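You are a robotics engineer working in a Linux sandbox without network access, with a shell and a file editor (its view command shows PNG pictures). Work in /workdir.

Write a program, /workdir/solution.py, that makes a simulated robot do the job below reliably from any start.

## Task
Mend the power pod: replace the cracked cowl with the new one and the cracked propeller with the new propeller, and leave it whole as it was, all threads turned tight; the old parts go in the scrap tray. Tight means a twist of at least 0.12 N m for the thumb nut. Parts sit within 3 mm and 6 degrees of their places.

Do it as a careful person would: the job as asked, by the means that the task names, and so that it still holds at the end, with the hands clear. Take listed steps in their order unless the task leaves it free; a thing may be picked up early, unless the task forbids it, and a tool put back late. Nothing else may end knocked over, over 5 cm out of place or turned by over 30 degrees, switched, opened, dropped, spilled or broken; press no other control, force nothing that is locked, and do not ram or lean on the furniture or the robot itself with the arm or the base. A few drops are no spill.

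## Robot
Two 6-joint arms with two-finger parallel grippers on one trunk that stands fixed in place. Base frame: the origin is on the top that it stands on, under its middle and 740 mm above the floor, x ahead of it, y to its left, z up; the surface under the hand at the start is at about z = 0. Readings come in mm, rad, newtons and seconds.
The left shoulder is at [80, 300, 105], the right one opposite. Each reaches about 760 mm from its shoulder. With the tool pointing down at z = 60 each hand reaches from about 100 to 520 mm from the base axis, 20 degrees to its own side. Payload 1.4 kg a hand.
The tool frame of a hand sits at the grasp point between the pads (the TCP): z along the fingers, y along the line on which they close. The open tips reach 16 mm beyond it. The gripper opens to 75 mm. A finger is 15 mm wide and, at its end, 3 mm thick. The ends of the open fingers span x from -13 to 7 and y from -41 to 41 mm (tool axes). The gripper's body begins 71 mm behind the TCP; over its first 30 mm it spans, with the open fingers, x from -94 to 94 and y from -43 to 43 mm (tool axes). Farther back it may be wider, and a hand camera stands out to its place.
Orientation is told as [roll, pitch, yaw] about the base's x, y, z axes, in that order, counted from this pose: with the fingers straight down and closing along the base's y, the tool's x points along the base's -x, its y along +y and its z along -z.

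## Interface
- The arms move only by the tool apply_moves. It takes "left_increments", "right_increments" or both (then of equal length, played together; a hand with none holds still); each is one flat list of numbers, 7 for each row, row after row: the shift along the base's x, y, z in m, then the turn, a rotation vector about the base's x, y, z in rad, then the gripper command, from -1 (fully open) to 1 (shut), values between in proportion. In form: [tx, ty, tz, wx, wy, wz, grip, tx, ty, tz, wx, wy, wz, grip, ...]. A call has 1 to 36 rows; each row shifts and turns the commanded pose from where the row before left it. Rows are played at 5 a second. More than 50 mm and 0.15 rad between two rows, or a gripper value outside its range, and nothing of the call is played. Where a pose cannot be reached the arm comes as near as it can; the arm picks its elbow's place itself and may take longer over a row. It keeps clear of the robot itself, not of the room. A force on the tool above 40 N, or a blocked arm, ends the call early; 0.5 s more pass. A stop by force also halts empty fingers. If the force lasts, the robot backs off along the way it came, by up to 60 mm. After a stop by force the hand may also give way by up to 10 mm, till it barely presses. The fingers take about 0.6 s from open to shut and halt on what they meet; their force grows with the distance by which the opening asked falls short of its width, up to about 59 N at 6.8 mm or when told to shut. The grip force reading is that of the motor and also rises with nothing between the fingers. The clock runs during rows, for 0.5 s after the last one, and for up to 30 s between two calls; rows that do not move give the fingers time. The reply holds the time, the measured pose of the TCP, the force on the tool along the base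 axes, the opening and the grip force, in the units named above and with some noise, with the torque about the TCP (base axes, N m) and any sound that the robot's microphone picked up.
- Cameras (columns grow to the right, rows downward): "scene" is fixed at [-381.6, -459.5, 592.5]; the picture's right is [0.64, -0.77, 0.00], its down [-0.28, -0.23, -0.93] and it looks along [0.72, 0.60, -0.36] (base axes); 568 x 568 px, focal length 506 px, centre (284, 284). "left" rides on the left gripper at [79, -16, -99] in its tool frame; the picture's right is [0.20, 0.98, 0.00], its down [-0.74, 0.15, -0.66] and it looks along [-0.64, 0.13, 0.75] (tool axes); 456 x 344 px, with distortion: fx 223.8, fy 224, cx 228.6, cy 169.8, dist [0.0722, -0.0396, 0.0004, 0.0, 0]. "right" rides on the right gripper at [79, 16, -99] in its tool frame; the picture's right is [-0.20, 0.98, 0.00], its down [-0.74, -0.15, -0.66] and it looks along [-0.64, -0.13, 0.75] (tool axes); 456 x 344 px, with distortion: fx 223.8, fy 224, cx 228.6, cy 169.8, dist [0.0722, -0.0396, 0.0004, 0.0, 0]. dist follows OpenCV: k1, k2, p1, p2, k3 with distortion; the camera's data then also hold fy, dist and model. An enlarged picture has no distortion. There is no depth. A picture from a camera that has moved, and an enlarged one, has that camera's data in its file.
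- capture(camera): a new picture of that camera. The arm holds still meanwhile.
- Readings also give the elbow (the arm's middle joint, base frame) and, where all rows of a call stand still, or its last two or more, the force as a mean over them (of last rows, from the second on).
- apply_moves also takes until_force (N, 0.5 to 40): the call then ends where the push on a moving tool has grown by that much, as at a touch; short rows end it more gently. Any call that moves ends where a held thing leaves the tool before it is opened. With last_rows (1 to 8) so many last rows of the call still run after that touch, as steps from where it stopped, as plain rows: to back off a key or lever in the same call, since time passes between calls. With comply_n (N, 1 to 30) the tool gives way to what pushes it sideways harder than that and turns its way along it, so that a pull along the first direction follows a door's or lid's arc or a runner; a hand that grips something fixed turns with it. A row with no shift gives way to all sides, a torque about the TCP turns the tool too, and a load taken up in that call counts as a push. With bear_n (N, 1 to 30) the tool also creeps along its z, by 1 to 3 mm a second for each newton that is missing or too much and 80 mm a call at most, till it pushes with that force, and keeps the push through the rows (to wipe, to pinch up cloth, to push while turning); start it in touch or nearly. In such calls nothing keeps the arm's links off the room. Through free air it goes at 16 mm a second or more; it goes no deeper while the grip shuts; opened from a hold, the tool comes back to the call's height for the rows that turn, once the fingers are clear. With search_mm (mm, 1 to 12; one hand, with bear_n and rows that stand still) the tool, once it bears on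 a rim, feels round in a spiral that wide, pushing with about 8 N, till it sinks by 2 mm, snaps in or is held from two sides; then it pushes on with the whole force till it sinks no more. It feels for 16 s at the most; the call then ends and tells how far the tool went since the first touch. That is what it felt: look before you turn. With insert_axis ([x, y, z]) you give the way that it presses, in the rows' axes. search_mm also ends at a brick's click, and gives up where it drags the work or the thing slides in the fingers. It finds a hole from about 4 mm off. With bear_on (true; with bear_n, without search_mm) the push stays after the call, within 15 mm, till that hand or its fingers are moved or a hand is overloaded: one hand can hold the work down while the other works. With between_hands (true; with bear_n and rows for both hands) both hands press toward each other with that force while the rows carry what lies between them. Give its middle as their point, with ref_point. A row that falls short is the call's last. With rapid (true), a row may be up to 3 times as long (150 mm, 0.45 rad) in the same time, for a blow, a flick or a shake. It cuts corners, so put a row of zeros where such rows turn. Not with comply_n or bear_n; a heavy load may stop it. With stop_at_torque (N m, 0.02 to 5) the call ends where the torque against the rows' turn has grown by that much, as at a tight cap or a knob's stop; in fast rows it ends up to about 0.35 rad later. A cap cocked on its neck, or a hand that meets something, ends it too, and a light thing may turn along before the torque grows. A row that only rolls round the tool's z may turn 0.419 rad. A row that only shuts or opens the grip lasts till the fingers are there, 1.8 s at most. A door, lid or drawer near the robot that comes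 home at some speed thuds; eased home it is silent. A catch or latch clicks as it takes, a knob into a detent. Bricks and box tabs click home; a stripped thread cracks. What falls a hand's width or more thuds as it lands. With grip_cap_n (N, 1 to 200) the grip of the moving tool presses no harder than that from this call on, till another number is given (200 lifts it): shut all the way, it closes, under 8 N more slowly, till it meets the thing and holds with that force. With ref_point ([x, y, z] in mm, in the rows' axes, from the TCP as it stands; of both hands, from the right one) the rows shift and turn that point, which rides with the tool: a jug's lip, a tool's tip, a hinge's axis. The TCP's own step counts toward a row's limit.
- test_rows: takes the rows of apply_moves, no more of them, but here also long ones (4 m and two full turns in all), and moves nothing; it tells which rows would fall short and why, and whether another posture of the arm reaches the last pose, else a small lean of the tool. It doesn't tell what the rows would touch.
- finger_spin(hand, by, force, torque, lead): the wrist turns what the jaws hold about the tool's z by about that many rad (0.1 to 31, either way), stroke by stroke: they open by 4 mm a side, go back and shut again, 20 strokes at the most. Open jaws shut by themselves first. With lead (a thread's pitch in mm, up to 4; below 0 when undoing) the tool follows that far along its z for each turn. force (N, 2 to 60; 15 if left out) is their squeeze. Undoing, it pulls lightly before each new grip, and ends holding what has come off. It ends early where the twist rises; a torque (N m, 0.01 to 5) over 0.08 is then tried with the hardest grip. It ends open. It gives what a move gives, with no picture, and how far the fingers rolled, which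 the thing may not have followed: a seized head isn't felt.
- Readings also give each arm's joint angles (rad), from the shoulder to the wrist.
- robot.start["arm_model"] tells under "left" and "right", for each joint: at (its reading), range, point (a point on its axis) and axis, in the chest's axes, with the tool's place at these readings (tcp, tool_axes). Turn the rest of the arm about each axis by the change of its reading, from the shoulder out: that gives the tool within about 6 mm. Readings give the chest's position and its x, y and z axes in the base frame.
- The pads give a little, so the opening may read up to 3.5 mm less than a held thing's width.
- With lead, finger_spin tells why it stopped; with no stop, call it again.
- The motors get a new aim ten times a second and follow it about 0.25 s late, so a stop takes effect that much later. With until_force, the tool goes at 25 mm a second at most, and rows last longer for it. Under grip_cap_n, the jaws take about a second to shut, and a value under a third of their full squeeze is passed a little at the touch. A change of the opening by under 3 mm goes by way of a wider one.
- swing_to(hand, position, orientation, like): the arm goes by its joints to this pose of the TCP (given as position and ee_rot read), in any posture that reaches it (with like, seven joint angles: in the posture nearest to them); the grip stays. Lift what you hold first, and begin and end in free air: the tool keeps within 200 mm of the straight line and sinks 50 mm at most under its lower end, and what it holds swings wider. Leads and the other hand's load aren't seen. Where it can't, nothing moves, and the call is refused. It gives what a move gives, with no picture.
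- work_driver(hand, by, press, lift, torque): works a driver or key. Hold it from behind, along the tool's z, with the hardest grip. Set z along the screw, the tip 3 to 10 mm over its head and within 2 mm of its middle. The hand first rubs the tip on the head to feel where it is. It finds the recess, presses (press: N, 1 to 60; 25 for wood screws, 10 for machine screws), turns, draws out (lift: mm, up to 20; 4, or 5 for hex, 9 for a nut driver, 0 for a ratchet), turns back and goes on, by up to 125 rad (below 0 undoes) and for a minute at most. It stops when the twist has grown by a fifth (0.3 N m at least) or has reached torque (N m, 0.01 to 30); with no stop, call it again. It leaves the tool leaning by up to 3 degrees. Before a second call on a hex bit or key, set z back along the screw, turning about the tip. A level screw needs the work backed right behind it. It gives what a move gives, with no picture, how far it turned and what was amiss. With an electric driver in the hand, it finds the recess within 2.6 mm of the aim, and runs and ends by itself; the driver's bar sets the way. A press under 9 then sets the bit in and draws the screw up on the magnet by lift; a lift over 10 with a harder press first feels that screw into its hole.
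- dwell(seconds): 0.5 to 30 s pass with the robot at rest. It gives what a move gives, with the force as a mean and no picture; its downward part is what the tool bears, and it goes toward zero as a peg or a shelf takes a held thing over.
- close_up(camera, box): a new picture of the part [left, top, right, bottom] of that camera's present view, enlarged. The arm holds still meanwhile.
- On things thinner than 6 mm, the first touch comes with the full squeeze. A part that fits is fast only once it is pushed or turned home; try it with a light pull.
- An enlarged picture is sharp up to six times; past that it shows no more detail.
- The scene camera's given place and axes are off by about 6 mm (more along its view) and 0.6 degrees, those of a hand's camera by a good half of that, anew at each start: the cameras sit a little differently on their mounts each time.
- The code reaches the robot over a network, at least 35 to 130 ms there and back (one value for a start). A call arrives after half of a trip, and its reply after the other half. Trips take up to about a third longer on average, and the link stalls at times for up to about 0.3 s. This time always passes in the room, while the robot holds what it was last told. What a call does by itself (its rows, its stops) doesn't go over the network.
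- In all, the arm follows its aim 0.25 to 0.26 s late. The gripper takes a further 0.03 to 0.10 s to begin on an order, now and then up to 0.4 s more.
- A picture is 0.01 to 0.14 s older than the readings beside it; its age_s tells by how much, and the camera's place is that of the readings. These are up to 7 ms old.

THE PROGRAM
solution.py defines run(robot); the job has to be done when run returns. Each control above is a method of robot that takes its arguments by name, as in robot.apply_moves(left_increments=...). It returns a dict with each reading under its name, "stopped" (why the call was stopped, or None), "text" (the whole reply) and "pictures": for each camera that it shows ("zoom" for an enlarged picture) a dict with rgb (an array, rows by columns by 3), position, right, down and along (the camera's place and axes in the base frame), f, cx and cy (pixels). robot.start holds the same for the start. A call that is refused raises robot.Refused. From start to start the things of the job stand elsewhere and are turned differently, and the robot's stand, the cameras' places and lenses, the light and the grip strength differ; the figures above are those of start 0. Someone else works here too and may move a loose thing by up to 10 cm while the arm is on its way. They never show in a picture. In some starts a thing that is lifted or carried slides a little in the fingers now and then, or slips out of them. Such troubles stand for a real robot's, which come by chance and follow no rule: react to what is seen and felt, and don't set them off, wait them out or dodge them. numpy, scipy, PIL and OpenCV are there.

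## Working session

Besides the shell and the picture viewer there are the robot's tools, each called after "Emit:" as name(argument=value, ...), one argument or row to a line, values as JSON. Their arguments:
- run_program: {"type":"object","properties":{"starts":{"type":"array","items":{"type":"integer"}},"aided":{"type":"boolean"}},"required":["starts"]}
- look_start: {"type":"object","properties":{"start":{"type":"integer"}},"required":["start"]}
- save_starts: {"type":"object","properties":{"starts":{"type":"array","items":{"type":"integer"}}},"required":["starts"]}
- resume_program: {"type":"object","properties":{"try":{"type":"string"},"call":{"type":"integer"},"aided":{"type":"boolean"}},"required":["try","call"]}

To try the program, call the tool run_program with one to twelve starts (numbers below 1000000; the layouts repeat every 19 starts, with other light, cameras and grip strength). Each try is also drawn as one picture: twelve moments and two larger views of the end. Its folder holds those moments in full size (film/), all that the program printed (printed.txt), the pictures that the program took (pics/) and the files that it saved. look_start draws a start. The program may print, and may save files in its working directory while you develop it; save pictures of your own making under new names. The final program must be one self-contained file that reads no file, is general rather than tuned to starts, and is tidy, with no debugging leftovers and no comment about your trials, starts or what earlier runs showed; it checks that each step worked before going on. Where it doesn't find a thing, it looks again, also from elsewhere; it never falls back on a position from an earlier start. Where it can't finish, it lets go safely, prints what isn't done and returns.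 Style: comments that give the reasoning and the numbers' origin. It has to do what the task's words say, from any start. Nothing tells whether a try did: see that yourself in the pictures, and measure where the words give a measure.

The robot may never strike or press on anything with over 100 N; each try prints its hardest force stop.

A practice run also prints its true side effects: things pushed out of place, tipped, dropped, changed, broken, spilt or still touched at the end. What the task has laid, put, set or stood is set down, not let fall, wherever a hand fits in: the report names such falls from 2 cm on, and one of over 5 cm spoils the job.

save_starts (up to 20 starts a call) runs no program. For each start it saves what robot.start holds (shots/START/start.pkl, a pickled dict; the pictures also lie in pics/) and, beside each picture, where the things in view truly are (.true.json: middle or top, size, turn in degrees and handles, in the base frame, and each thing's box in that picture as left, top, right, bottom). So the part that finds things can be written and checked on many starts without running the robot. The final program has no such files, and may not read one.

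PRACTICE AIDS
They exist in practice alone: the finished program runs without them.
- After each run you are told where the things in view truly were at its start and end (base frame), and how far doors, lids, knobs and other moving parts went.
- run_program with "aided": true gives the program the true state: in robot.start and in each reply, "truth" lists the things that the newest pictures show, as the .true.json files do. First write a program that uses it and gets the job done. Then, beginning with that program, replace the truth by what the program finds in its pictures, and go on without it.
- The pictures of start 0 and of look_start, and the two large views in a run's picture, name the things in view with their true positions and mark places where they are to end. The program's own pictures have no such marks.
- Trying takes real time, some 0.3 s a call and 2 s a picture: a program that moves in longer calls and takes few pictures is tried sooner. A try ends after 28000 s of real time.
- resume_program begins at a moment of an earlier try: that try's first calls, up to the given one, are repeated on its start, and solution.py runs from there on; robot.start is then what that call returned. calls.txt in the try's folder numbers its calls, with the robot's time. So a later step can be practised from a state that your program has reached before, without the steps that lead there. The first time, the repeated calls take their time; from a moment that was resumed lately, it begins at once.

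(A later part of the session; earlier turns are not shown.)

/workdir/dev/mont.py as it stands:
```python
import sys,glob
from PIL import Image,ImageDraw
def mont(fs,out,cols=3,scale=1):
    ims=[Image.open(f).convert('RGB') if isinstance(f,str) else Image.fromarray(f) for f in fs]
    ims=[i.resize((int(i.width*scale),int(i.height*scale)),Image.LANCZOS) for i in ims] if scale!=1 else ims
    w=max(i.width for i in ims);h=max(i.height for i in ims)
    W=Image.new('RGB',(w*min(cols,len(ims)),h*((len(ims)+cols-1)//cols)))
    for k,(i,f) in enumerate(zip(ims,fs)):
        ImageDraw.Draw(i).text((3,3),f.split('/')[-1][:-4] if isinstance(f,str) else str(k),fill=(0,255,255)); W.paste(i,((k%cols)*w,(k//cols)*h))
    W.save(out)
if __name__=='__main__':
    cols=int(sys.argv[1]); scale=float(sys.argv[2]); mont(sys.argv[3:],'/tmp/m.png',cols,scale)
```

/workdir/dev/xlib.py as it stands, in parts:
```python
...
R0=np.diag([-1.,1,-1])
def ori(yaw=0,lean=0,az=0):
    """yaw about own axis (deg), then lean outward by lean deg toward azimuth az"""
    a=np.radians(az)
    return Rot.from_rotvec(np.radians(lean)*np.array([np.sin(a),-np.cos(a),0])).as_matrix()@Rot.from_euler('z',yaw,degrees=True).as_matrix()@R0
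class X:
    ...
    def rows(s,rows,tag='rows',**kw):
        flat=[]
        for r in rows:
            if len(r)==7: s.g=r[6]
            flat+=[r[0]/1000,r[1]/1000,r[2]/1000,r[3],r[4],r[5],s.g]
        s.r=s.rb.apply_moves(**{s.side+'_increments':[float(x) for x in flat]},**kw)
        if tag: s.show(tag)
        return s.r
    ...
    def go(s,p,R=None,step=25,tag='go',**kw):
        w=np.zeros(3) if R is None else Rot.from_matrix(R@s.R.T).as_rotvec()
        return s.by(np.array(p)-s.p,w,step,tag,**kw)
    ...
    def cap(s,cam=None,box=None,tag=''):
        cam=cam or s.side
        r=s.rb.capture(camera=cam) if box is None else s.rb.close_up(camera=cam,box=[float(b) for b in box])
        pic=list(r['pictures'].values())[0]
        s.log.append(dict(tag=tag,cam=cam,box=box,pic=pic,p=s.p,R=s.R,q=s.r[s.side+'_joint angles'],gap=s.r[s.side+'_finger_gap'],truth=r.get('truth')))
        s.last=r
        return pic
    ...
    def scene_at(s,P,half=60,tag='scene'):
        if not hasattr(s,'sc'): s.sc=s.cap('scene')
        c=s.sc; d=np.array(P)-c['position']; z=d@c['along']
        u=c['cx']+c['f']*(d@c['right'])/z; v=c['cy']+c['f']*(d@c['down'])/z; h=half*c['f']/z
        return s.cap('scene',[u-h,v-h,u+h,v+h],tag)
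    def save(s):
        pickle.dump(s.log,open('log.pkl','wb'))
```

View /tmp/m.png

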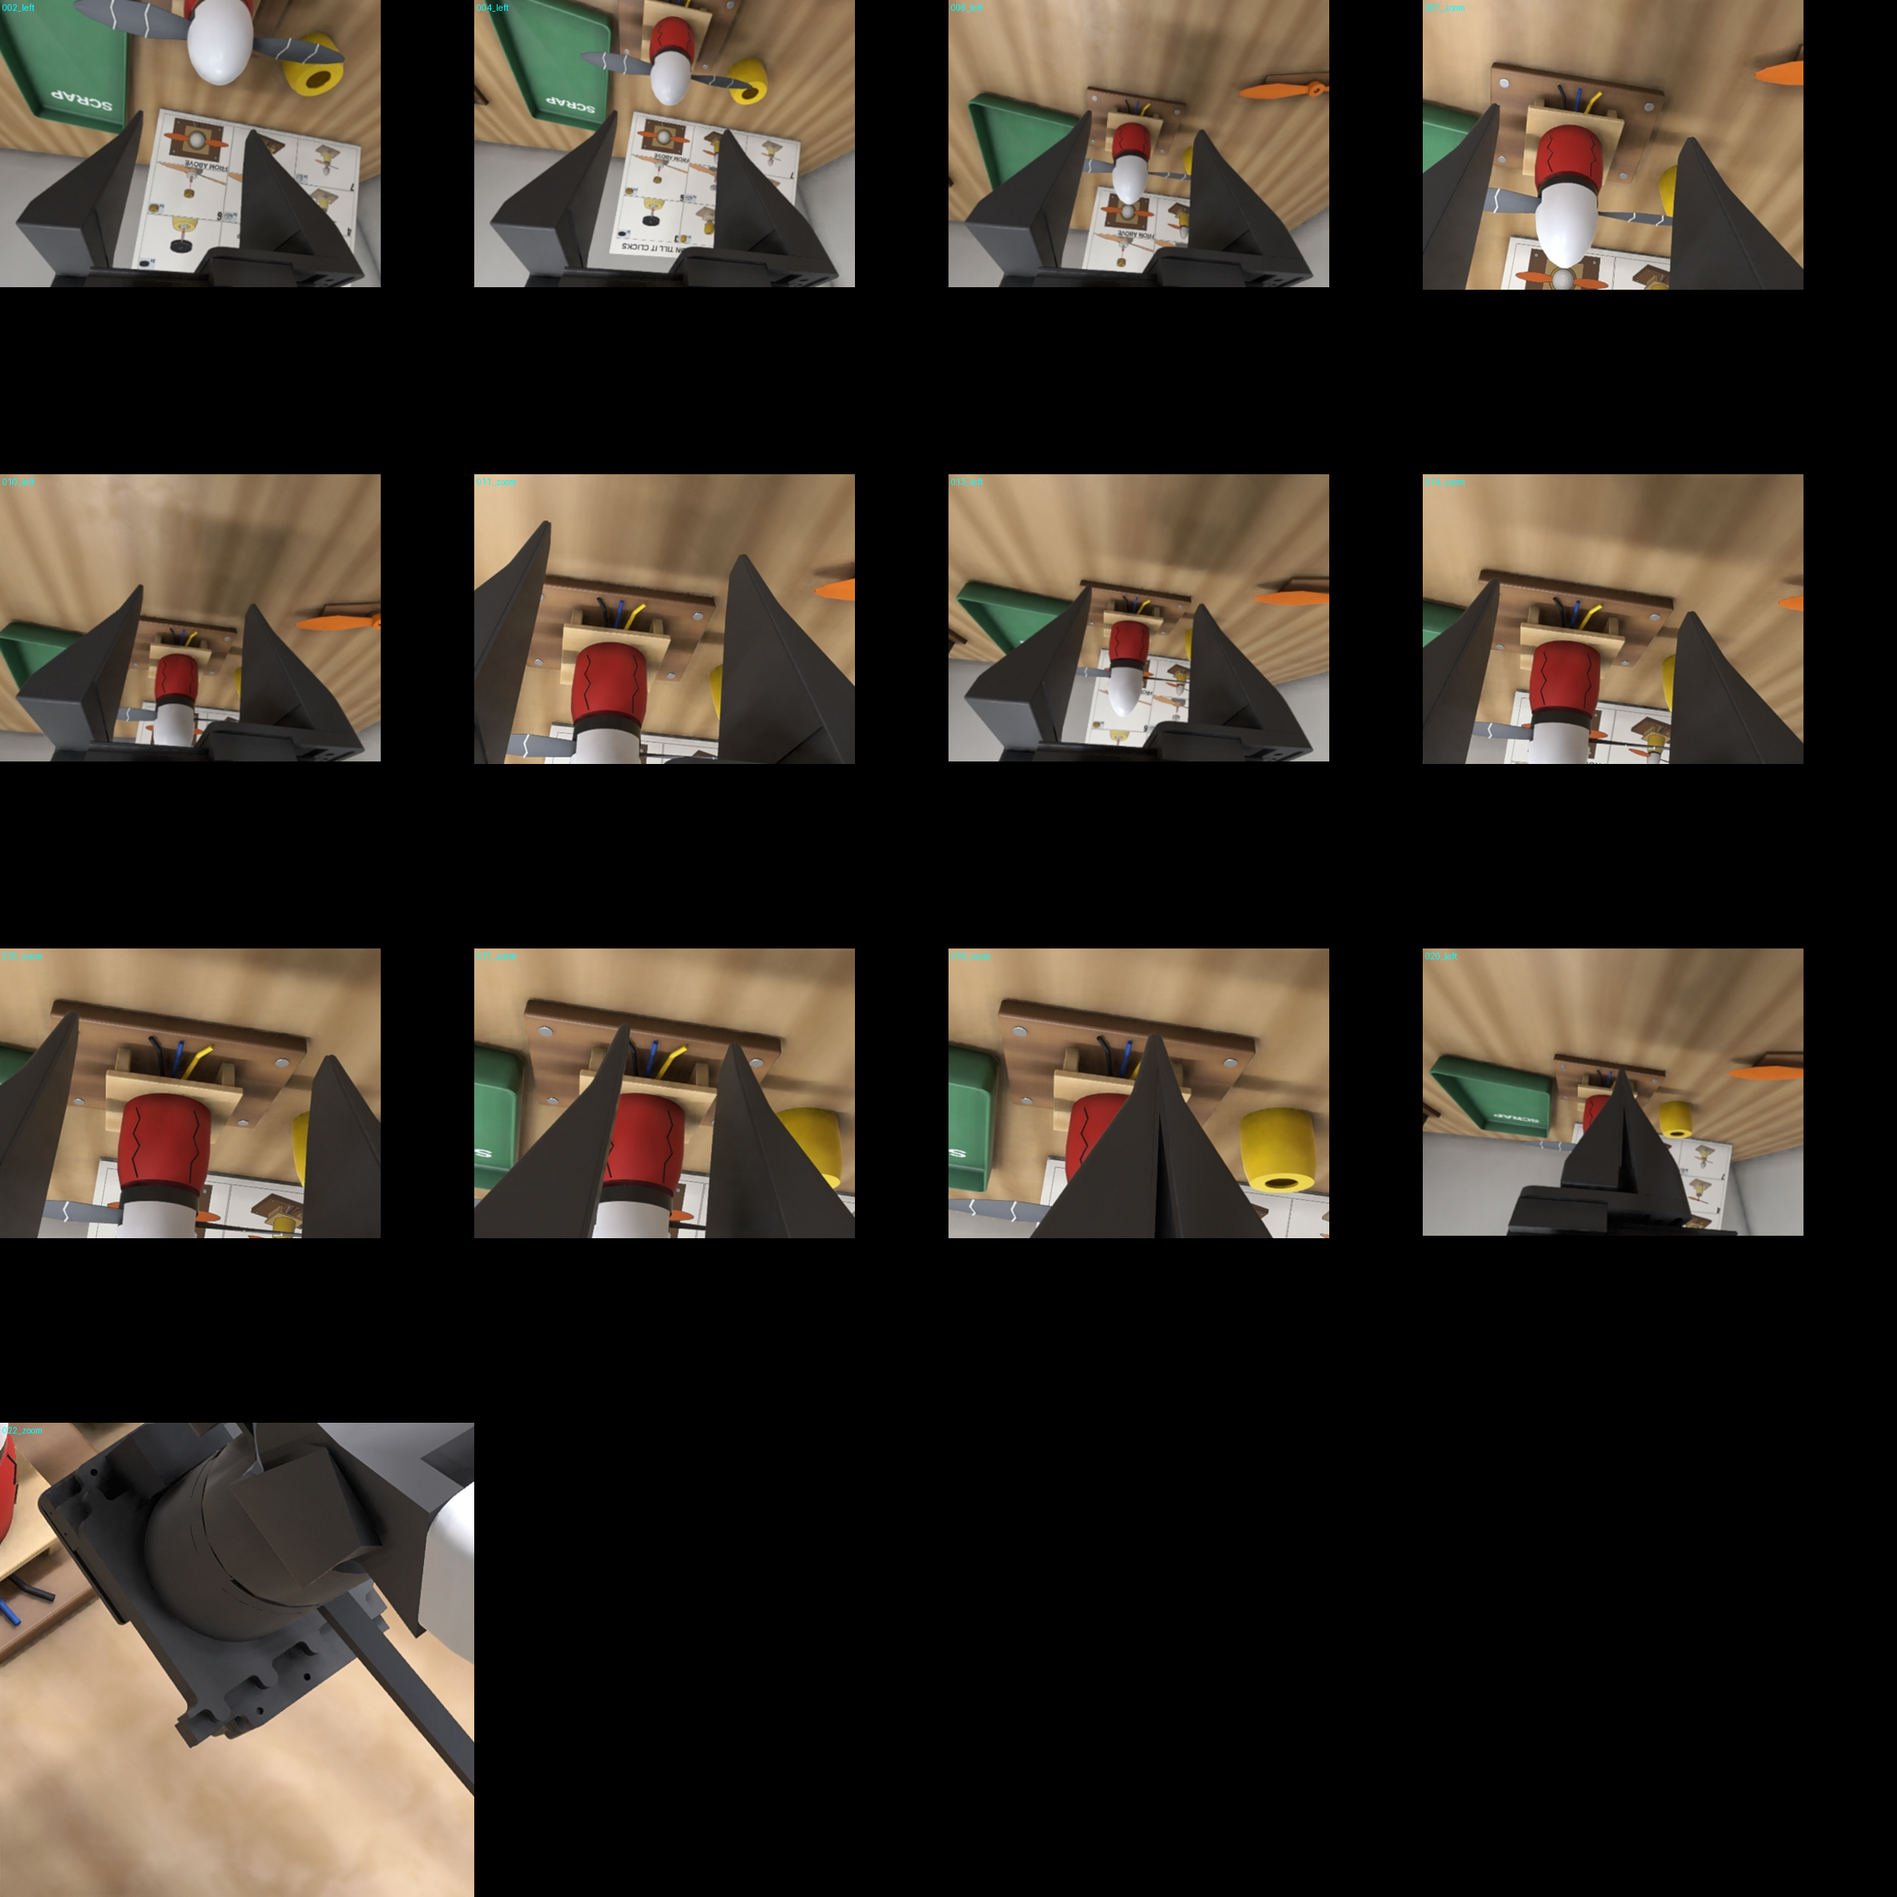

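```bash
cd /workdir/dev; cat > /tmp/t.py <<'EOF'
import json,numpy as np
np.set_printoptions(precision=1,suppress=True)
c=json.load(open('/workdir/runs/002_start1/pics/009_zoom.json'))
c={k:np.array(v) for k,v in c.items()}
def bp(u,v,z):
    d=c['along']+c['right']*(u-c['cx'])/c['f']+c['down']*(v-c['cy'])/c['f']
    return c['position']+d*(z-c['position'][2])/d[2]
o=bp(861-568,284,36)
print('cowl base centre',o)
for n,u,v,z in [('s1',791,512,13),('s2',1073,315,13),('s3',637,331,13),('p1',838,437,36),('p2',1017,308,36),('b1',788,558,12),('b2',1118,326,12),('b3',596,338,12)]:
    print(n,bp(u-568,v,z)-o+[0,0,36])
EOF
python3 /tmp/t.py
cd ..; cat > solution.py <<'EOF'
import sys; sys.path.insert(0,'/workdir/dev')
from xlib import *
def run(robot):
    x=X(robot)
    P=np.array([t for t in robot.start['truth'] if t['name']=='spinner cone'][0]['centre'])
    x.go([410,300,200],ori(0,25),tag='')
    x.go([250,560,220],ori(45,15,45),tag='')
    x.scene_at([P[0],P[1],50],95)
    x.scene_at([P[0],P[1],100],55)
    x.save()
EOF
```

```text
cowl base centre [367.9 306.5  36. ]
s1 [-45.   65.8  13. ]
s2 [-46.  -59.5  13. ]
s3 [43.  65.4 13. ]
p1 [-41.1  42.8  36. ]
p2 [-40.3 -36.5  36. ]
b1 [-57.5  76.8  12. ]
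b2 [-58.6 -69.5  12. ]
b3 [50.  78.1 12. ]
```

Emit:
run_program(
  starts=[4,11],
  aided=true,
)

```text
start 4: the program ran to its end; ended at 5 s after 5 calls; force stops 0; side effects: none; picture: runs/005_start4/film.png
truly, at the start (base frame, mm): spinner backplate middle [367.0, 305.0, 95.0], turned -90.0 degrees; new propeller middle [342.0, 523.0, 20.0], turned -109.0 degrees; spinner cone middle [367.0, 305.0, 124.0], turned -90.0 degrees; cracked cowl middle [367.0, 305.0, 62.0], turned -90.0 degrees; cracked propeller middle [367.0, 305.0, 103.0], turned -90.0 degrees; scrap top [458.0, 98.0, 4.0], turned -91.0 degrees; red plug middle [434.0, -275.0, 6.0], turned -90.0 degrees; orange plug middle [430.0, -330.0, 6.0], turned -90.0 degrees; red plug middle [434.0, -215.0, 6.0], turned -90.0 degrees; red lead middle [313.0, -245.0, 3.0]; black plug middle [434.0, -160.0, 6.0], turned -90.0 degrees; black lead middle [313.0, -130.0, 3.0]; black plug middle [434.0, -100.0, 6.0], turned -90.0 degrees; scrap tray middle [458.0, 98.0, 15.0], turned -91.0 degrees; leaflet middle [612.0, 419.0, 133.0], turned -92.0 degrees; propeller rest middle [342.0, 523.0, 12.0], turned -109.0 degrees
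truly, at the end (base frame, mm): spinner backplate middle [367.0, 305.0, 95.0], turned -90.0 degrees; new propeller middle [342.0, 523.0, 20.0], turned -109.0 degrees; spinner cone middle [367.0, 305.0, 124.0], turned -90.0 degrees; cracked cowl middle [367.0, 305.0, 62.0], turned -90.0 degrees; cracked propeller middle [367.0, 305.0, 103.0], turned -90.0 degrees; scrap top [458.0, 98.0, 4.0], turned -91.0 degrees; red plug middle [434.0, -275.0, 6.0], turned -90.0 degrees; orange plug middle [430.0, -330.0, 6.0], turned -90.0 degrees; red plug middle [434.0, -215.0, 6.0], turned -90.0 degrees; red lead middle [313.0, -245.0, 3.0]; black plug middle [434.0, -160.0, 6.0], turned -90.0 degrees; black lead middle [313.0, -130.0, 3.0]; black plug middle [434.0, -100.0, 6.0], turned -90.0 degrees; propeller rest middle [342.0, 523.0, 12.0], turned -109.0 degrees; wiring chart middle [699.0, -435.0, 173.0], turned -90.0 degrees; leaflet middle [612.0, 419.0, 133.0], turned -92.0 degrees

start 11: the program ran to its end; ended at 5 s after 5 calls; force stops 0; side effects: none; picture: runs/005_start11/film.png
truly, at the start (base frame, mm): new cowl middle [421.0, 177.0, 26.0], turned 29.0 degrees; spinner backplate middle [317.0, 55.0, 95.0], turned -90.0 degrees; new propeller middle [169.0, 185.0, 20.0], turned -82.0 degrees; spinner cone middle [317.0, 55.0, 124.0], turned -90.0 degrees; cracked cowl middle [317.0, 55.0, 62.0], turned -90.0 degrees; cracked propeller middle [317.0, 55.0, 103.0], turned -90.0 degrees; scrap top [412.0, -228.0, 4.0], turned -87.0 degrees; black plug middle [384.0, -350.0, 6.0], turned -90.0 degrees; scrap tray middle [412.0, -228.0, 15.0], turned -87.0 degrees; black plug middle [384.0, -410.0, 6.0], turned -90.0 degrees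; black lead middle [263.0, -380.0, 3.0]; red plug middle [384.0, -465.0, 6.0], turned -90.0 degrees; red plug middle [384.0, -525.0, 6.0], turned -90.0 degrees; leaflet middle [616.0, 135.0, 133.0], turned -90.0 degrees; red lead middle [263.0, -495.0, 3.0]; propeller rest middle [169.0, 185.0, 12.0], turned -82.0 degrees
truly, at the end (base frame, mm): new cowl middle [421.0, 177.0, 26.0], turned 29.0 degrees; spinner backplate middle [317.0, 55.0, 95.0], turned -90.0 degrees; new propeller middle [169.0, 185.0, 20.0], turned -82.0 degrees; spinner cone middle [317.0, 55.0, 124.0], turned -90.0 degrees; cracked cowl middle [317.0, 55.0, 62.0], turned -90.0 degrees; cracked propeller middle [317.0, 55.0, 103.0], turned -90.0 degrees; scrap top [412.0, -228.0, 4.0], turned -87.0 degrees; black plug middle [384.0, -350.0, 6.0], turned -90.0 degrees; scrap tray middle [412.0, -228.0, 15.0], turned -87.0 degrees; black plug middle [384.0, -410.0, 6.0], turned -90.0 degrees; black lead middle [263.0, -380.0, 3.0]; red plug middle [384.0, -465.0, 6.0], turned -90.0 degrees; red plug middle [384.0, -525.0, 6.0], turned -90.0 degrees; red lead middle [263.0, -495.0, 3.0]; orange plug middle [380.0, -580.0, 6.0], turned -90.0 degrees; propeller rest middle [169.0, 185.0, 12.0], turned -82.0 degrees
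```

```bash
cd /workdir; python3 dev/mont.py 2 1 runs/00[56]*/pics/*zoom.png
```

```text
(no output)
```

View /tmp/m.png

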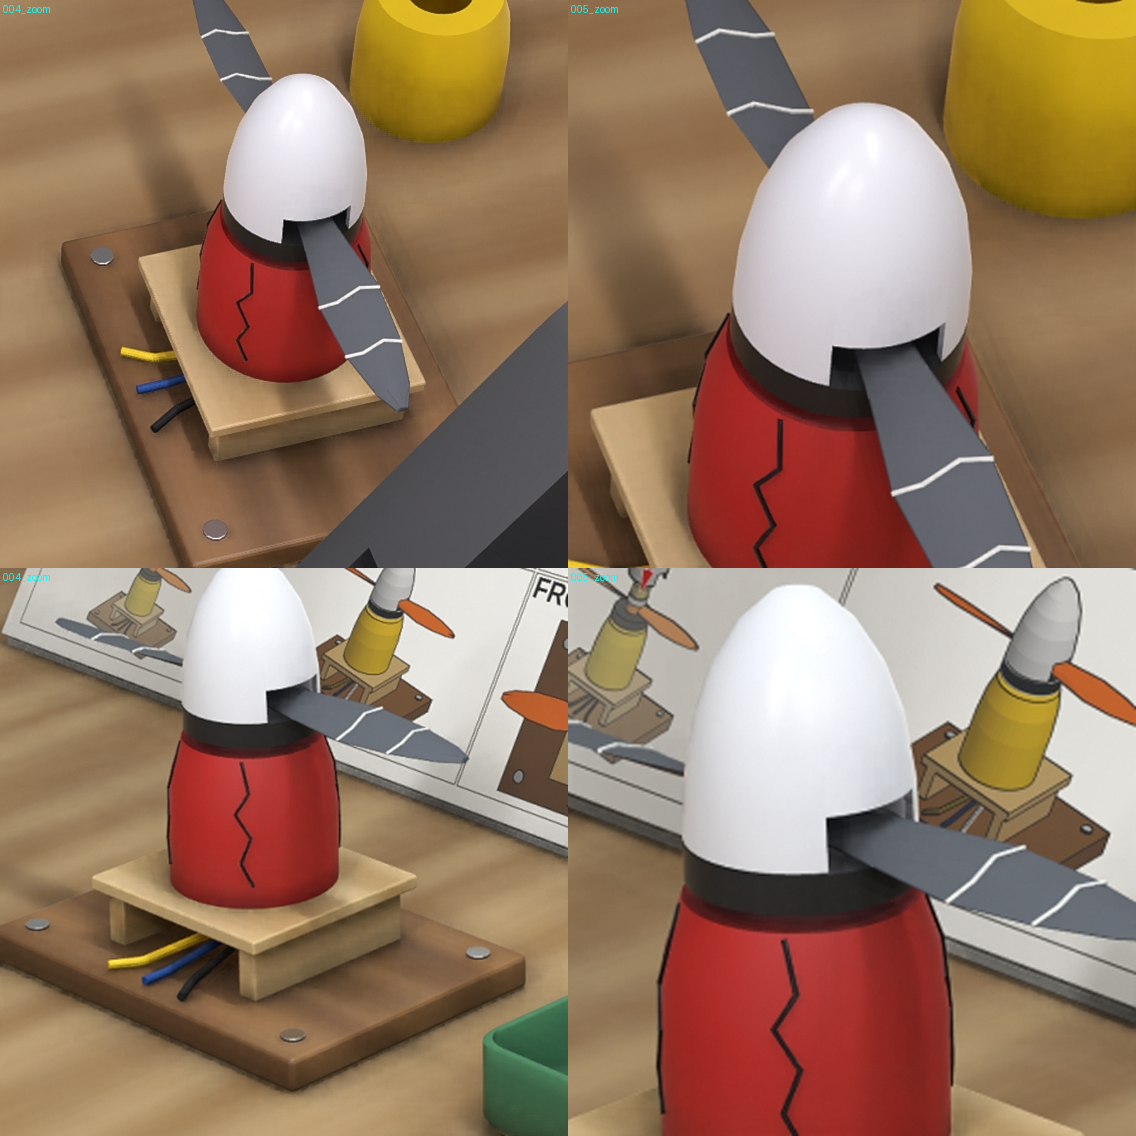

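```bash
cd /workdir/dev; cat > xv.py <<'EOF'
# exploration vision helpers (development only)
import numpy as np, cv2, json, pickle
from PIL import Image
from scipy.spatial.transform import Rotation as Rot
from scipy.optimize import least_squares
np.set_printoptions(precision=2,suppress=True,linewidth=200)
def orth(M):
    u,_,v=np.linalg.svd(M); return u@v
def load(path):
    c={k:(np.array(v) if isinstance(v,list) else v) for k,v in json.load(open(path[:-4]+'.json')).items()}
    c['rgb']=np.array(Image.open(path).convert('RGB')); return c
class V:
    def __init__(s,pic):
        s.rgb=pic['rgb']; s.img=s.rgb.astype(np.float32)
        s.f=pic['f']; s.fy=pic.get('fy',s.f); s.cx=pic['cx']; s.cy=pic['cy']; s.dist=pic.get('dist')
        s.R=orth(np.c_[pic['right'],pic['down'],pic['along']]); s.p=np.array(pic['position'],float)
        s.R0=s.R.copy(); s.p0=s.p.copy()
    def pc(s,C):
        x=C[...,0]/C[...,2]; y=C[...,1]/C[...,2]
        if s.dist is not None:
            k1,k2,p1,p2,k3=s.dist; r=x*x+y*y; g=1+k1*r+k2*r*r
            x,y=x*g+2*p1*x*y+p2*(r+2*x*x),y*g+p1*(r+2*y*y)+2*p2*x*y
        return np.stack([s.cx+s.f*x,s.cy+s.fy*y],-1)
    def proj(s,P,R=None,p=None):
        R=s.R if R is None else R; p=s.p if p is None else p
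        return s.pc((np.asarray(P,float)-p)@R)
    def ray(s,u,v):
        x=np.array([(u-s.cx)/s.f,(v-s.cy)/s.fy])
        if s.dist is not None:
            x=cv2.undistortPoints(x.reshape(1,1,2),np.eye(3),np.array(s.dist)).ravel()
        d=s.R@np.r_[x,1]; return d/np.linalg.norm(d)
    def bp(s,u,v,z):
        d=s.ray(u,v); return s.p+d*(z-s.p[2])/d[2]
    def draw(s,curves,k=2,col=(0,255,255)):
        im=cv2.resize(s.rgb,None,fx=k,fy=k,interpolation=cv2.INTER_CUBIC)
        for c in curves:
            for u in s.proj(c)*k:
                if np.all(np.abs(u)<1e4): cv2.circle(im,(int(u[0]),int(u[1])),0,col,1)
        return im
def circ(c,r,n=40):
    a=np.linspace(0,2*np.pi,n,endpoint=False); return np.array(c)+r*np.c_[np.cos(a),np.sin(a),0*a]
def rect(c,hx,hy,n=30):
    k=np.array([[-hx,-hy,0],[hx,-hy,0],[hx,hy,0],[-hx,hy,0],[-hx,-hy,0]])+c
    return np.vstack([np.linspace(k[i],k[i+1],n) for i in range(4)])
EOF
cat > /tmp/t.py <<'EOF'
import sys; sys.path.insert(0,'/workdir/dev')
from xv import *
from mont import mont
R='/workdir/runs/'
data=[(R+'002_start1/pics/009_zoom.png',(367,305),[('s',-1,1,223,512),('s',-1,-1,505,315),('p',-1,1,270,437),('p',-1,-1,449,308),('b',-1,1,220,558),('b',-1,-1,550,326),('b',1,1,28,338)]),
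(R+'005_start11/pics/004_zoom.png',(317,55),[('s',-1,1,102,256),('s',-1,-1,215,530),('p',-1,1,139,258),('p',-1,-1,215,431),('p',1,-1,425,383),('b',-1,1,62,244)]),
(R+'005_start4/pics/004_zoom.png',(367,305),[('s',-1,1,37,356),('s',-1,-1,292,467),('s',1,-1,477,384),('p',-1,1,93,310),('p',-1,-1,250,376),('p',1,-1,416,309),('b',-1,-1,294,496),('b',1,-1,525,392)]),
(R+'004_start1/pics/007_zoom.png',(367,305),[('s',-1,-1,97,99.5),('s',-1,1,271,127),('s',1,-1,94.5,191),('s',1,1,239,211),('p',-1,-1,125.5,127),('p',-1,1,240,144),('b',-1,-1,81,85),('b',-1,1,290,120)]),
]
vs=[V(load(d[0])) for d in data]
def res(x):
    g={'s':x[0:3],'p':np.r_[x[3:5],36],'b':x[5:8]}; out=[]
    for i,(v,d) in enumerate(zip(vs,data)):
        e=x[8+6*i:14+6*i]; v.R=Rot.from_rotvec(e[:3]).as_matrix()@v.R0; v.p=v.p0+e[3:]
        out+=list(e[:3]/(0.01 if i<3 else .08))+list(e[3:]/(6 if i<3 else 15))
        for k,a,b,u,w in d[2]:
            out+=list((v.proj(g[k]*[a,b,1]+np.r_[d[1],0])-[u,w])/(0.7 if k=='s' else 1.5))
    return out
r=least_squares(res,np.r_[44,63,13,40,40,55,75,12,np.zeros(24)]); res(r.x)
print(r.x[:8],r.cost)
for i in range(4): e=r.x[8+6*i:14+6*i]; print(np.degrees(e[:3]),e[3:])
ims=[]
for v,d in zip(vs,data):
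    o=np.r_[d[1],0]
    ims.append(v.draw([rect(o+[0,0,36],40,40),rect(o+[0,0,30],40,40),rect(o+[0,0,12],55,75),rect(o,55,75),circ(o+[0,0,36],28.5),circ(o+[0,0,91],23),circ(o+[0,0,99],23)]+[circ(o+[a*r.x[0],b*r.x[1],r.x[2]],4,12) for a in(-1,1) for b in (-1,1)],1))
mont(ims,'/tmp/m.png',2)
for f in ('007','015'): print({k:v for k,v in load(R+f'004_start1/pics/{f}_zoom.png').items() if k!='rgb'})
print({k:v for k,v in load(R+f'004_start1/pics/006_left.png').items() if k!='rgb'})
EOF
python3 /tmp/t.py
```

```text
[42.76 62.74 13.88 37.37 39.43 53.67 74.23 11.22] 27.371084639409855
[-0.36 -0.11  0.14] [-0.85  0.88 -1.62]
[ 0.13 -0.13 -0.05] [-1.73 -0.16  0.23]
[-0.31  0.13 -0.3 ] [ 2.91 -2.3   1.75]
[-0.08  0.46 -1.38] [ 4.77 -0.52 -6.58]
{'position': array([178.8, 283.3, 269.3]), 'right': array([-0.21,  0.98,  0.  ]), 'down': array([0.74, 0.15, 0.66]), 'along': array([ 0.64,  0.14, -0.75]), 'f': 393.6, 'cx': 191.7, 'cy': 190.1, 'age_s': 0.095}
{'position': array([112.2, 285.2, 169.6]), 'right': array([-0.19,  0.98, -0.07]), 'down': array([0.5 , 0.15, 0.85]), 'along': array([ 0.85,  0.13, -0.51]), 'f': 516.7, 'cx': 224.9, 'cy': 161.6, 'age_s': 0.104}
{'position': array([178.8, 283.3, 269.2]), 'right': array([-0.21,  0.98,  0.  ]), 'down': array([0.74, 0.15, 0.66]), 'along': array([ 0.64,  0.14, -0.75]), 'f': 223.8, 'cx': 228.6, 'cy': 169.8, 'fy': 224.0, 'dist': array([ 0.07, -0.04,  0.  ,  0.  ,  0.  ]), 'model': 'radial', 'age_s': 0.095}
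```

View /tmp/m.png

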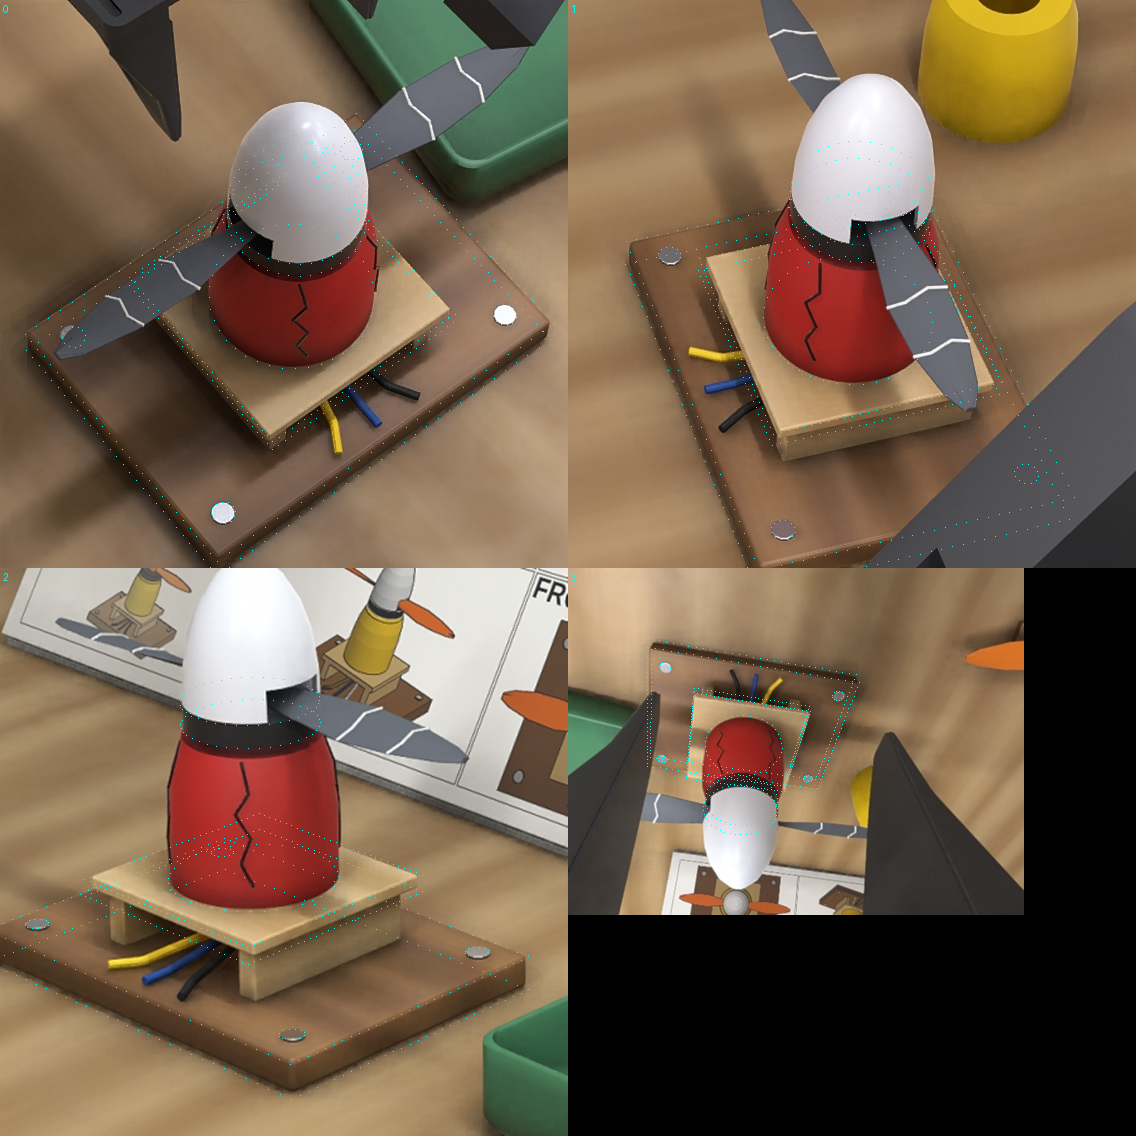

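```bash
cd /workdir; cat > solution.py <<'EOF'
import sys; sys.path.insert(0,'/workdir/dev')
from xlib import *
from xv import V
def run(robot):
    x=X(robot)
    P=np.array([t for t in robot.start['truth'] if t['name']=='spinner cone'][0]['centre']); P[2]=0
    az=np.degrees(np.arctan2(P[1]-300,P[0]-60)); e=np.array([np.cos(np.radians(az)),np.sin(np.radians(az)),0]); t=np.array([-e[1],e[0],0])
    def shot():
        x.rows([[0]*6],tag='')
        if not hasattr(x,'m'):
            v=V(x.cap()); x.log.pop(); x.m=(x.R.T@v.R,x.R.T@(v.p-x.p),v)
        v=x.m[2]; v.R=x.R@x.m[0]; v.p=x.p+x.R@x.m[1]; v.dist=None
        pts=v.proj(P+np.array([[a,b,0] for a in(-70,70) for b in(-90,90)]+[[0,0,110]]))
        lo=np.maximum(pts.min(0),0); hi=np.minimum(pts.max(0),[456,344])
        x.cap(box=[*lo,*hi])
    x.go([410,300,200],ori(0,25),tag='')
    x.go(P-70*e+[0,0,215],ori(az,15,az),tag='')
    for back,side,z,yaw,lean,roll in [(70,0,215,0,15,0),(90,0,190,0,8,0),(110,0,165,0,0,0),(110,0,130,0,0,0),(110,0,100,0,0,0),(110,0,130,0,0,0),(110,0,165,0,0,0),
        (80,0,165,0,0,0),(80,30,165,0,0,0),(80,0,165,0,0,0),(80,-30,165,0,0,0),(80,0,165,0,0,0),(80,0,165,20,0,0),(80,0,165,0,0,0),(80,0,165,-20,0,0),(80,0,165,0,0,0),
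        (80,0,175,0,5,8),(80,0,175,0,5,0),(80,0,175,0,5,-8),(80,0,175,0,5,0),(80,0,175,0,12,0),(80,0,175,0,20,0),(80,0,175,0,12,0),(80,0,175,0,5,0),(40,0,180,0,8,0),(10,0,182,0,10,0),(10,0,185,45,10,0),(10,0,185,90,10,0),(10,0,185,-45,10,0),(10,0,185,-90,10,0),(10,0,185,0,10,0)]:
        x.go(P-back*e+side*t+[0,0,z],Rot.from_rotvec(e*np.radians(roll)).as_matrix()@ori(az+yaw,lean,az),tag='')
        shot()
    x.save(); pickle.dump(robot.start,open('start.pkl','wb'))
EOF
cat > dev/xe.py <<'EOF'
# exploration edge fitter
from xv import *
from scipy.ndimage import gaussian_filter1d
LUM=np.ones(3)/np.sqrt(3)
def E(P,T,O,cue=None,name=''):
    P=np.atleast_2d(P).astype(float); b=lambda A:np.broadcast_to(np.asarray(A,float),P.shape)
    return dict(P=P,T=b(T),O=b(O),cue=b(np.zeros(3) if cue is None else cue),name=np.array([name]*len(P)))
def cat(es): return {k:np.concatenate([e[k] for e in es]) for k in es[0]}
def sel(e,m): return {k:v[m] for k,v in e.items()}
def line(a,b,O,n,cue=None,name=''):
    a=np.array(a,float);b=np.array(b,float); return E(np.linspace(a,b,n),(b-a)/np.linalg.norm(b-a),O,cue,name)
def ring(c,r,n,cue=None,name=''):
    a=np.linspace(0,2*np.pi,n,endpoint=False); O=np.c_[np.cos(a),np.sin(a),0*a]
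    return E(np.array(c)+r*O,np.c_[-O[:,1],O[:,0],0*a],O,cue,name)
def normals(v,e,R=None,p=None):
    u=v.proj(e['P'],R,p); t=v.proj(e['P']+.1*e['T'],R,p)-u; o=v.proj(e['P']+.1*e['O'],R,p)-u
    n=np.c_[t[:,1],-t[:,0]]; n/=np.linalg.norm(n,axis=1)[:,None]+1e-12
    return u,n*np.sign((n*o).sum(1))[:,None]
def profiles(v,u,n,half):
    ts=np.arange(-half,half+.1,0.5); acc=0; t=np.c_[-n[:,1],n[:,0]]
    for k in(-1,0,1):
        g=(u+k*t-.5)[:,None]+ts[None,:,None]*n[:,None]
        acc=acc+cv2.remap(v.img,g.astype(np.float32),None,cv2.INTER_LINEAR,borderMode=cv2.BORDER_REPLICATE)
    return ts,acc/3
def search(v,u,n,cue,w):
    ts,c=profiles(v,u,n,w+4)
    G=-2*gaussian_filter1d(c,1.6,axis=1,order=1); M=gaussian_filter1d(c,2,axis=1)
    Gn=G/(M+25); mag=np.linalg.norm(G,axis=2)
    sc=np.where(np.any(cue!=0,axis=1)[:,None],(Gn*cue[:,None]).sum(2),np.linalg.norm(Gn,axis=2))
    pk=np.zeros_like(mag,bool); pk[:,1:-1]=(mag[:,1:-1]>=mag[:,:-2])&(mag[:,1:-1]>mag[:,2:]); pk&=np.abs(ts)<=w
    q=np.where(pk&(sc>.03),np.tanh(sc/.15)*np.exp(-.5*(ts/w)**2),0)
    j=q.argmax(1).clip(1,len(ts)-2); i=np.arange(len(u))
    a,b,d=mag[i,j-1],mag[i,j],mag[i,j+1]
    return ts[j]+.25*(a-d)/np.minimum(a-2*b+d,-1e-6),q[i,j]
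def coarse(v,e,rad):
    u,n=normals(v,e); im=np.log(cv2.GaussianBlur(v.img,(0,0),1.6)+25)
    gx=cv2.Sobel(im,-1,1,0)/8; gy=cv2.Sobel(im,-1,0,1)/8
    s=np.arange(-rad,rad+1,2); S=np.stack(np.meshgrid(s,s),-1).reshape(-1,2); best=(-1,)
    c=u.mean(0)
    for k in(.94,.97,1,1.03,1.06):
        g=np.floor((u-c)*k+c+S[:,None]).astype(int); ok=(g[...,0]>=0)&(g[...,0]<im.shape[1])&(g[...,1]>=0)&(g[...,1]<im.shape[0])
        X=g[...,0].clip(0,im.shape[1]-1);Y=g[...,1].clip(0,im.shape[0]-1)
        G=-(gx[Y,X]*n[:,0,None]+gy[Y,X]*n[:,1,None])
        sc=np.where(np.any(e['cue']!=0,axis=1),(G*e['cue']).sum(2),.7*np.linalg.norm(G,axis=2))
        t=(np.tanh(np.maximum(sc,0)/.08)*ok).sum(1); j=t.argmax()
        if t[j]>best[0]: best=(t[j],(u-c)*k+c+S[j])
    return best[1]
def hull_mask(v,hulls):
    m=np.zeros(v.img.shape[:2],np.uint8)
    for h in hulls:
        C=(h-v.p)@v.R; C=C[C[:,2]>15]
        if len(C)>2: cv2.fillConvexPoly(m,cv2.convexHull(v.pc(C).clip(-5000,5000).astype(np.int32)),1)
    return cv2.dilate(m,np.ones((5,5)))
def free(v,e,hulls):
    m=hull_mask(v,hulls); u=v.proj(e['P']); h,w=m.shape
    ok=(u[:,0]>3)&(u[:,0]<w-3)&(u[:,1]>3)&(u[:,1]<h-3); ok[ok]=m[u[ok,1].astype(int),u[ok,0].astype(int)]==0
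    return sel(e,ok)
def setpose(v,x,piv):
    r=Rot.from_rotvec(x[:3]).as_matrix(); v.R=r@v.R0; v.p=piv+r@(v.p0-piv)+x[3:]
def track(v,model,piv,rad=40,sig=(.06,10),ws=(8,5,3,2,2)):
    x=np.zeros(6); setpose(v,x,piv); pr=np.repeat(sig,3)
    e=model(v); tgt=coarse(v,e,rad)
    def f(x): setpose(v,x,piv); return np.r_[(v.proj(e['P'])-tgt).ravel()/20,x/pr]
    x=least_squares(f,x,x_scale=pr).x
    for w in ws:
        setpose(v,x,piv); e=model(v); u,n=normals(v,e); d,q=search(v,u,n,e['cue'],w); k=q>0
        t=(u*n).sum(1)+d; wt=np.sqrt(q)
        for it in range(3):
            def f(x): setpose(v,x,piv); return np.r_[((v.proj(e['P'])*n).sum(1)-t)*wt,x/pr]
            x=least_squares(f,x,x_scale=pr,max_nfev=3).x; setpose(v,x,piv)
            r=(v.proj(e['P'])*n).sum(1)-t; wt=np.sqrt(q/(1+(r/(w/4))**2))
    v.x=x; v.e=e; v.r=r; v.k=k; v.t=t; v.n=n; v.q=q
    return x
def fingers(pT,RT,gap):
    out=[]
    for s in(-1,1):
        pts=[[a*hx-2,s*(gap/2+b),z] for z,hx,th in((20,8,8),(-10,14,18),(-75,30,50)) for a in(-1,1) for b in(-4,th)]
        out.append(pT+np.array(pts)@RT.T)
    out.append(pT+np.array([[a,b,z] for a in(-40,30) for b in(-90,90) for z in(-66,-80)])@RT.T)
    return out
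EOF
cat > dev/stand_fit.py <<'EOF'
import sys; sys.path.insert(0,'/workdir/dev')
from xe import *
from mont import mont
G=dict(sx=43,sy=63,sz=13,sr=4,px=38,py=40,pz=36,pb=32,bx=55,by=75,bz=12,cr=28.5,br=23,b0=91,b1=99)
def stand(v,O,hide,g=G,full=True):
    eye=v.p-O; es=[]; base=[]
    for a in(-1,1):
        for b in(-1,1): base.append(ring([a*g['sx'],b*g['sy'],g['sz']],g['sr'],10,np.array([-.3,.3,.9]),'screw'))
    for ax in(0,1):
        for s in(-1,1):
            o=np.eye(3)[ax]*s; t=np.eye(3)[1-ax]; h=[g['px'],g['py']]; z=np.array([0,0,1.])
            seen=eye@o>h[ax]
            if seen: es.append(line(o*h[ax]-t*(h[1-ax]-4)+z*g['pb'],o*h[ax]+t*(h[1-ax]-4)+z*g['pb'],-z,20,LUM,f'plyb{ax}'))
            else: es.append(line(o*h[ax]-t*(h[1-ax]-4)+z*g['pz'],o*h[ax]+t*(h[1-ax]-4)+z*g['pz'],o,20,LUM,f'plyt{ax}'))
            h=[g['bx'],g['by']]; seen=eye@o>h[ax]
            if seen: base.append(line(o*h[ax]-t*(h[1-ax]-6),o*h[ax]+t*(h[1-ax]-6),-z,20,-LUM,f'baseb{ax}'))
            else: base.append(line(o*h[ax]-t*(h[1-ax]-6)+z*g['bz'],o*h[ax]+t*(h[1-ax]-6)+z*g['bz'],o,20,-LUM,f'baset{ax}'))
    rs=[ring([0,0,36],g['cr'],60,np.array([.6,-.75,0]),'cowl'),ring([0,0,g['b1']],g['br'],60,-LUM*0,'bpt'),ring([0,0,g['b0']],g['br'],60,np.array([-1,0,0]),'bpb')]
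    rs=cat(rs); d=eye-rs['P']; rs=sel(rs,(d*rs['O']).sum(1)/np.linalg.norm(d[:,:2],axis=1)>.25)
    es=cat(es); base=cat(base)
    for e in(es,base,rs): e['P']=e['P']+O
    pod=[np.vstack([circ(O+[0,0,z],r,16) for z,r in((36,28.5),(60,29),(87,24),(110,23),(130,17),(149,5))]),O+np.array([[a,b,103] for a in(-11,11) for b in(-99,99)])]
    ply=[np.vstack([rect(O+[0,0,z],39,41,2) for z in(12,36)])]
    return cat([free(v,es,hide+pod),free(v,base,hide+pod+ply),free(v,rs,hide)])
if __name__=='__main__':
    allv=[]
    for run in sys.argv[1:]:
        log=pickle.load(open(run+'/log.pkl','rb')); st=pickle.load(open(run+'/start.pkl','rb'))
        O=np.array([t for t in st['truth'] if t['name']=='spinner cone'][0]['centre']); O[2]=0
        ims=[];out=[]
        for l in log:
            v=V(l['pic'])
            def model(v):
                M=v.R@v.R0.T; return stand(v,O,fingers(v.p+M@(l['p']-v.p0),M@l['R'],l['gap']))
            x=track(v,model,l['p'])
            print(l['p'],np.degrees(Rot.from_matrix(l['R']@np.diag([-1,1,-1])).as_euler('xyz')).round(0),'|',np.degrees(x[:3]),x[3:],len(v.r),round(np.mean(v.k&(abs(v.r)<1)),2))
            ims.append(v.draw([v.e['P']],1)); out.append((l['q'],l['p'],l['R'],v.p0,v.R0,v.p,v.R)); allv.append(v)
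        pickle.dump(out,open(run+'/poses.pkl','wb'))
        mont(ims[::3][:12],'/tmp/m.png',4)
    for nm in sorted(set(np.concatenate([v.e['name'] for v in allv]))):
        r=np.concatenate([(v.r*np.linalg.norm(v.e['P']-v.p,axis=1)/v.f)[v.k&(v.e['name']==nm)] for v in allv]); print(nm,len(r),np.percentile(r,[16,50,84]))
EOF
```

```text
(no output)
```

Emit:
run_program(
  starts=[0,5],
  aided=true,
)

```text
start 0: the program ran to its end; ended at 69 s after 96 calls; force stops 0; side effects: none; picture: runs/006_start0/film.png
truly, at the start (base frame, mm): new cowl middle [375.0, 544.0, 26.0], turned -18.0 degrees; spinner backplate middle [367.0, 305.0, 95.0], turned -90.0 degrees; new propeller middle [254.0, 390.0, 20.0], turned -63.0 degrees; spinner cone middle [367.0, 305.0, 124.0], turned -90.0 degrees; cracked cowl middle [367.0, 305.0, 62.0], turned -90.0 degrees; cracked propeller middle [367.0, 305.0, 103.0], turned -90.0 degrees; scrap top [460.0, 107.0, 4.0], turned -91.0 degrees; red plug middle [434.0, -275.0, 6.0], turned -90.0 degrees; orange plug middle [430.0, -330.0, 6.0], turned -90.0 degrees; red plug middle [434.0, -215.0, 6.0], turned -90.0 degrees; red lead middle [313.0, -245.0, 3.0]; black plug middle [434.0, -160.0, 6.0], turned -90.0 degrees; propeller rest middle [254.0, 390.0, 12.0], turned -63.0 degrees; black lead middle [313.0, -130.0, 3.0]; scrap tray middle [460.0, 107.0, 15.0], turned -91.0 degrees; black plug middle [434.0, -100.0, 6.0], turned -90.0 degrees
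truly, at the end (base frame, mm): new cowl middle [375.0, 544.0, 26.0], turned -18.0 degrees; spinner backplate middle [367.0, 305.0, 95.0], turned -90.0 degrees; new propeller middle [254.0, 390.0, 20.0], turned -63.0 degrees; spinner cone middle [367.0, 305.0, 124.0], turned -90.0 degrees; cracked cowl middle [367.0, 305.0, 62.0], turned -90.0 degrees; cracked propeller middle [367.0, 305.0, 103.0], turned -90.0 degrees; scrap top [460.0, 107.0, 4.0], turned -91.0 degrees; red plug middle [434.0, -275.0, 6.0], turned -90.0 degrees; orange plug middle [430.0, -330.0, 6.0], turned -90.0 degrees; red plug middle [434.0, -215.0, 6.0], turned -90.0 degrees; red lead middle [313.0, -245.0, 3.0]; black plug middle [434.0, -160.0, 6.0], turned -90.0 degrees; black lead middle [313.0, -130.0, 3.0]; propeller rest middle [254.0, 390.0, 12.0], turned -63.0 degrees; black plug middle [434.0, -100.0, 6.0], turned -90.0 degrees; scrap tray middle [460.0, 107.0, 15.0], turned -91.0 degrees

start 5: the program ran to its end; ended at 70 s after 96 calls; force stops 0; side effects: none; picture: runs/006_start5/film.png
truly, at the start (base frame, mm): new cowl middle [229.0, 68.0, 26.0], turned -41.0 degrees; spinner backplate middle [317.0, 55.0, 95.0], turned -90.0 degrees; new propeller middle [232.0, 280.0, 20.0], turned -73.0 degrees; spinner cone middle [317.0, 55.0, 124.0], turned -90.0 degrees; cracked cowl middle [317.0, 55.0, 62.0], turned -90.0 degrees; cracked propeller middle [317.0, 55.0, 103.0], turned -90.0 degrees; black plug middle [384.0, -350.0, 6.0], turned -90.0 degrees; leaflet middle [532.0, 209.0, 133.0], turned -99.0 degrees; black plug middle [384.0, -410.0, 6.0], turned -90.0 degrees; scrap tray middle [261.0, -240.0, 15.0], turned -93.0 degrees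; propeller rest middle [232.0, 280.0, 12.0], turned -73.0 degrees; black lead middle [263.0, -380.0, 3.0]; red plug middle [384.0, -465.0, 6.0], turned -90.0 degrees; red plug middle [384.0, -525.0, 6.0], turned -90.0 degrees; red lead middle [263.0, -495.0, 3.0]
truly, at the end (base frame, mm): new cowl middle [229.0, 68.0, 26.0], turned -41.0 degrees; spinner backplate middle [317.0, 55.0, 95.0], turned -90.0 degrees; new propeller middle [232.0, 280.0, 20.0], turned -73.0 degrees; spinner cone middle [317.0, 55.0, 124.0], turned -90.0 degrees; cracked cowl middle [317.0, 55.0, 62.0], turned -90.0 degrees; cracked propeller middle [317.0, 55.0, 103.0], turned -90.0 degrees; scrap top [261.0, -240.0, 4.0], turned -93.0 degrees; black plug middle [384.0, -350.0, 6.0], turned -90.0 degrees; black plug middle [384.0, -410.0, 6.0], turned -90.0 degrees; scrap tray middle [261.0, -240.0, 15.0], turned -93.0 degrees; black lead middle [263.0, -380.0, 3.0]; red plug middle [384.0, -465.0, 6.0], turned -90.0 degrees; red plug middle [384.0, -525.0, 6.0], turned -90.0 degrees; red lead middle [263.0, -495.0, 3.0]; leaflet middle [532.0, 209.0, 133.0], turned -99.0 degrees; propeller rest middle [232.0, 280.0, 12.0], turned -73.0 degrees
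```

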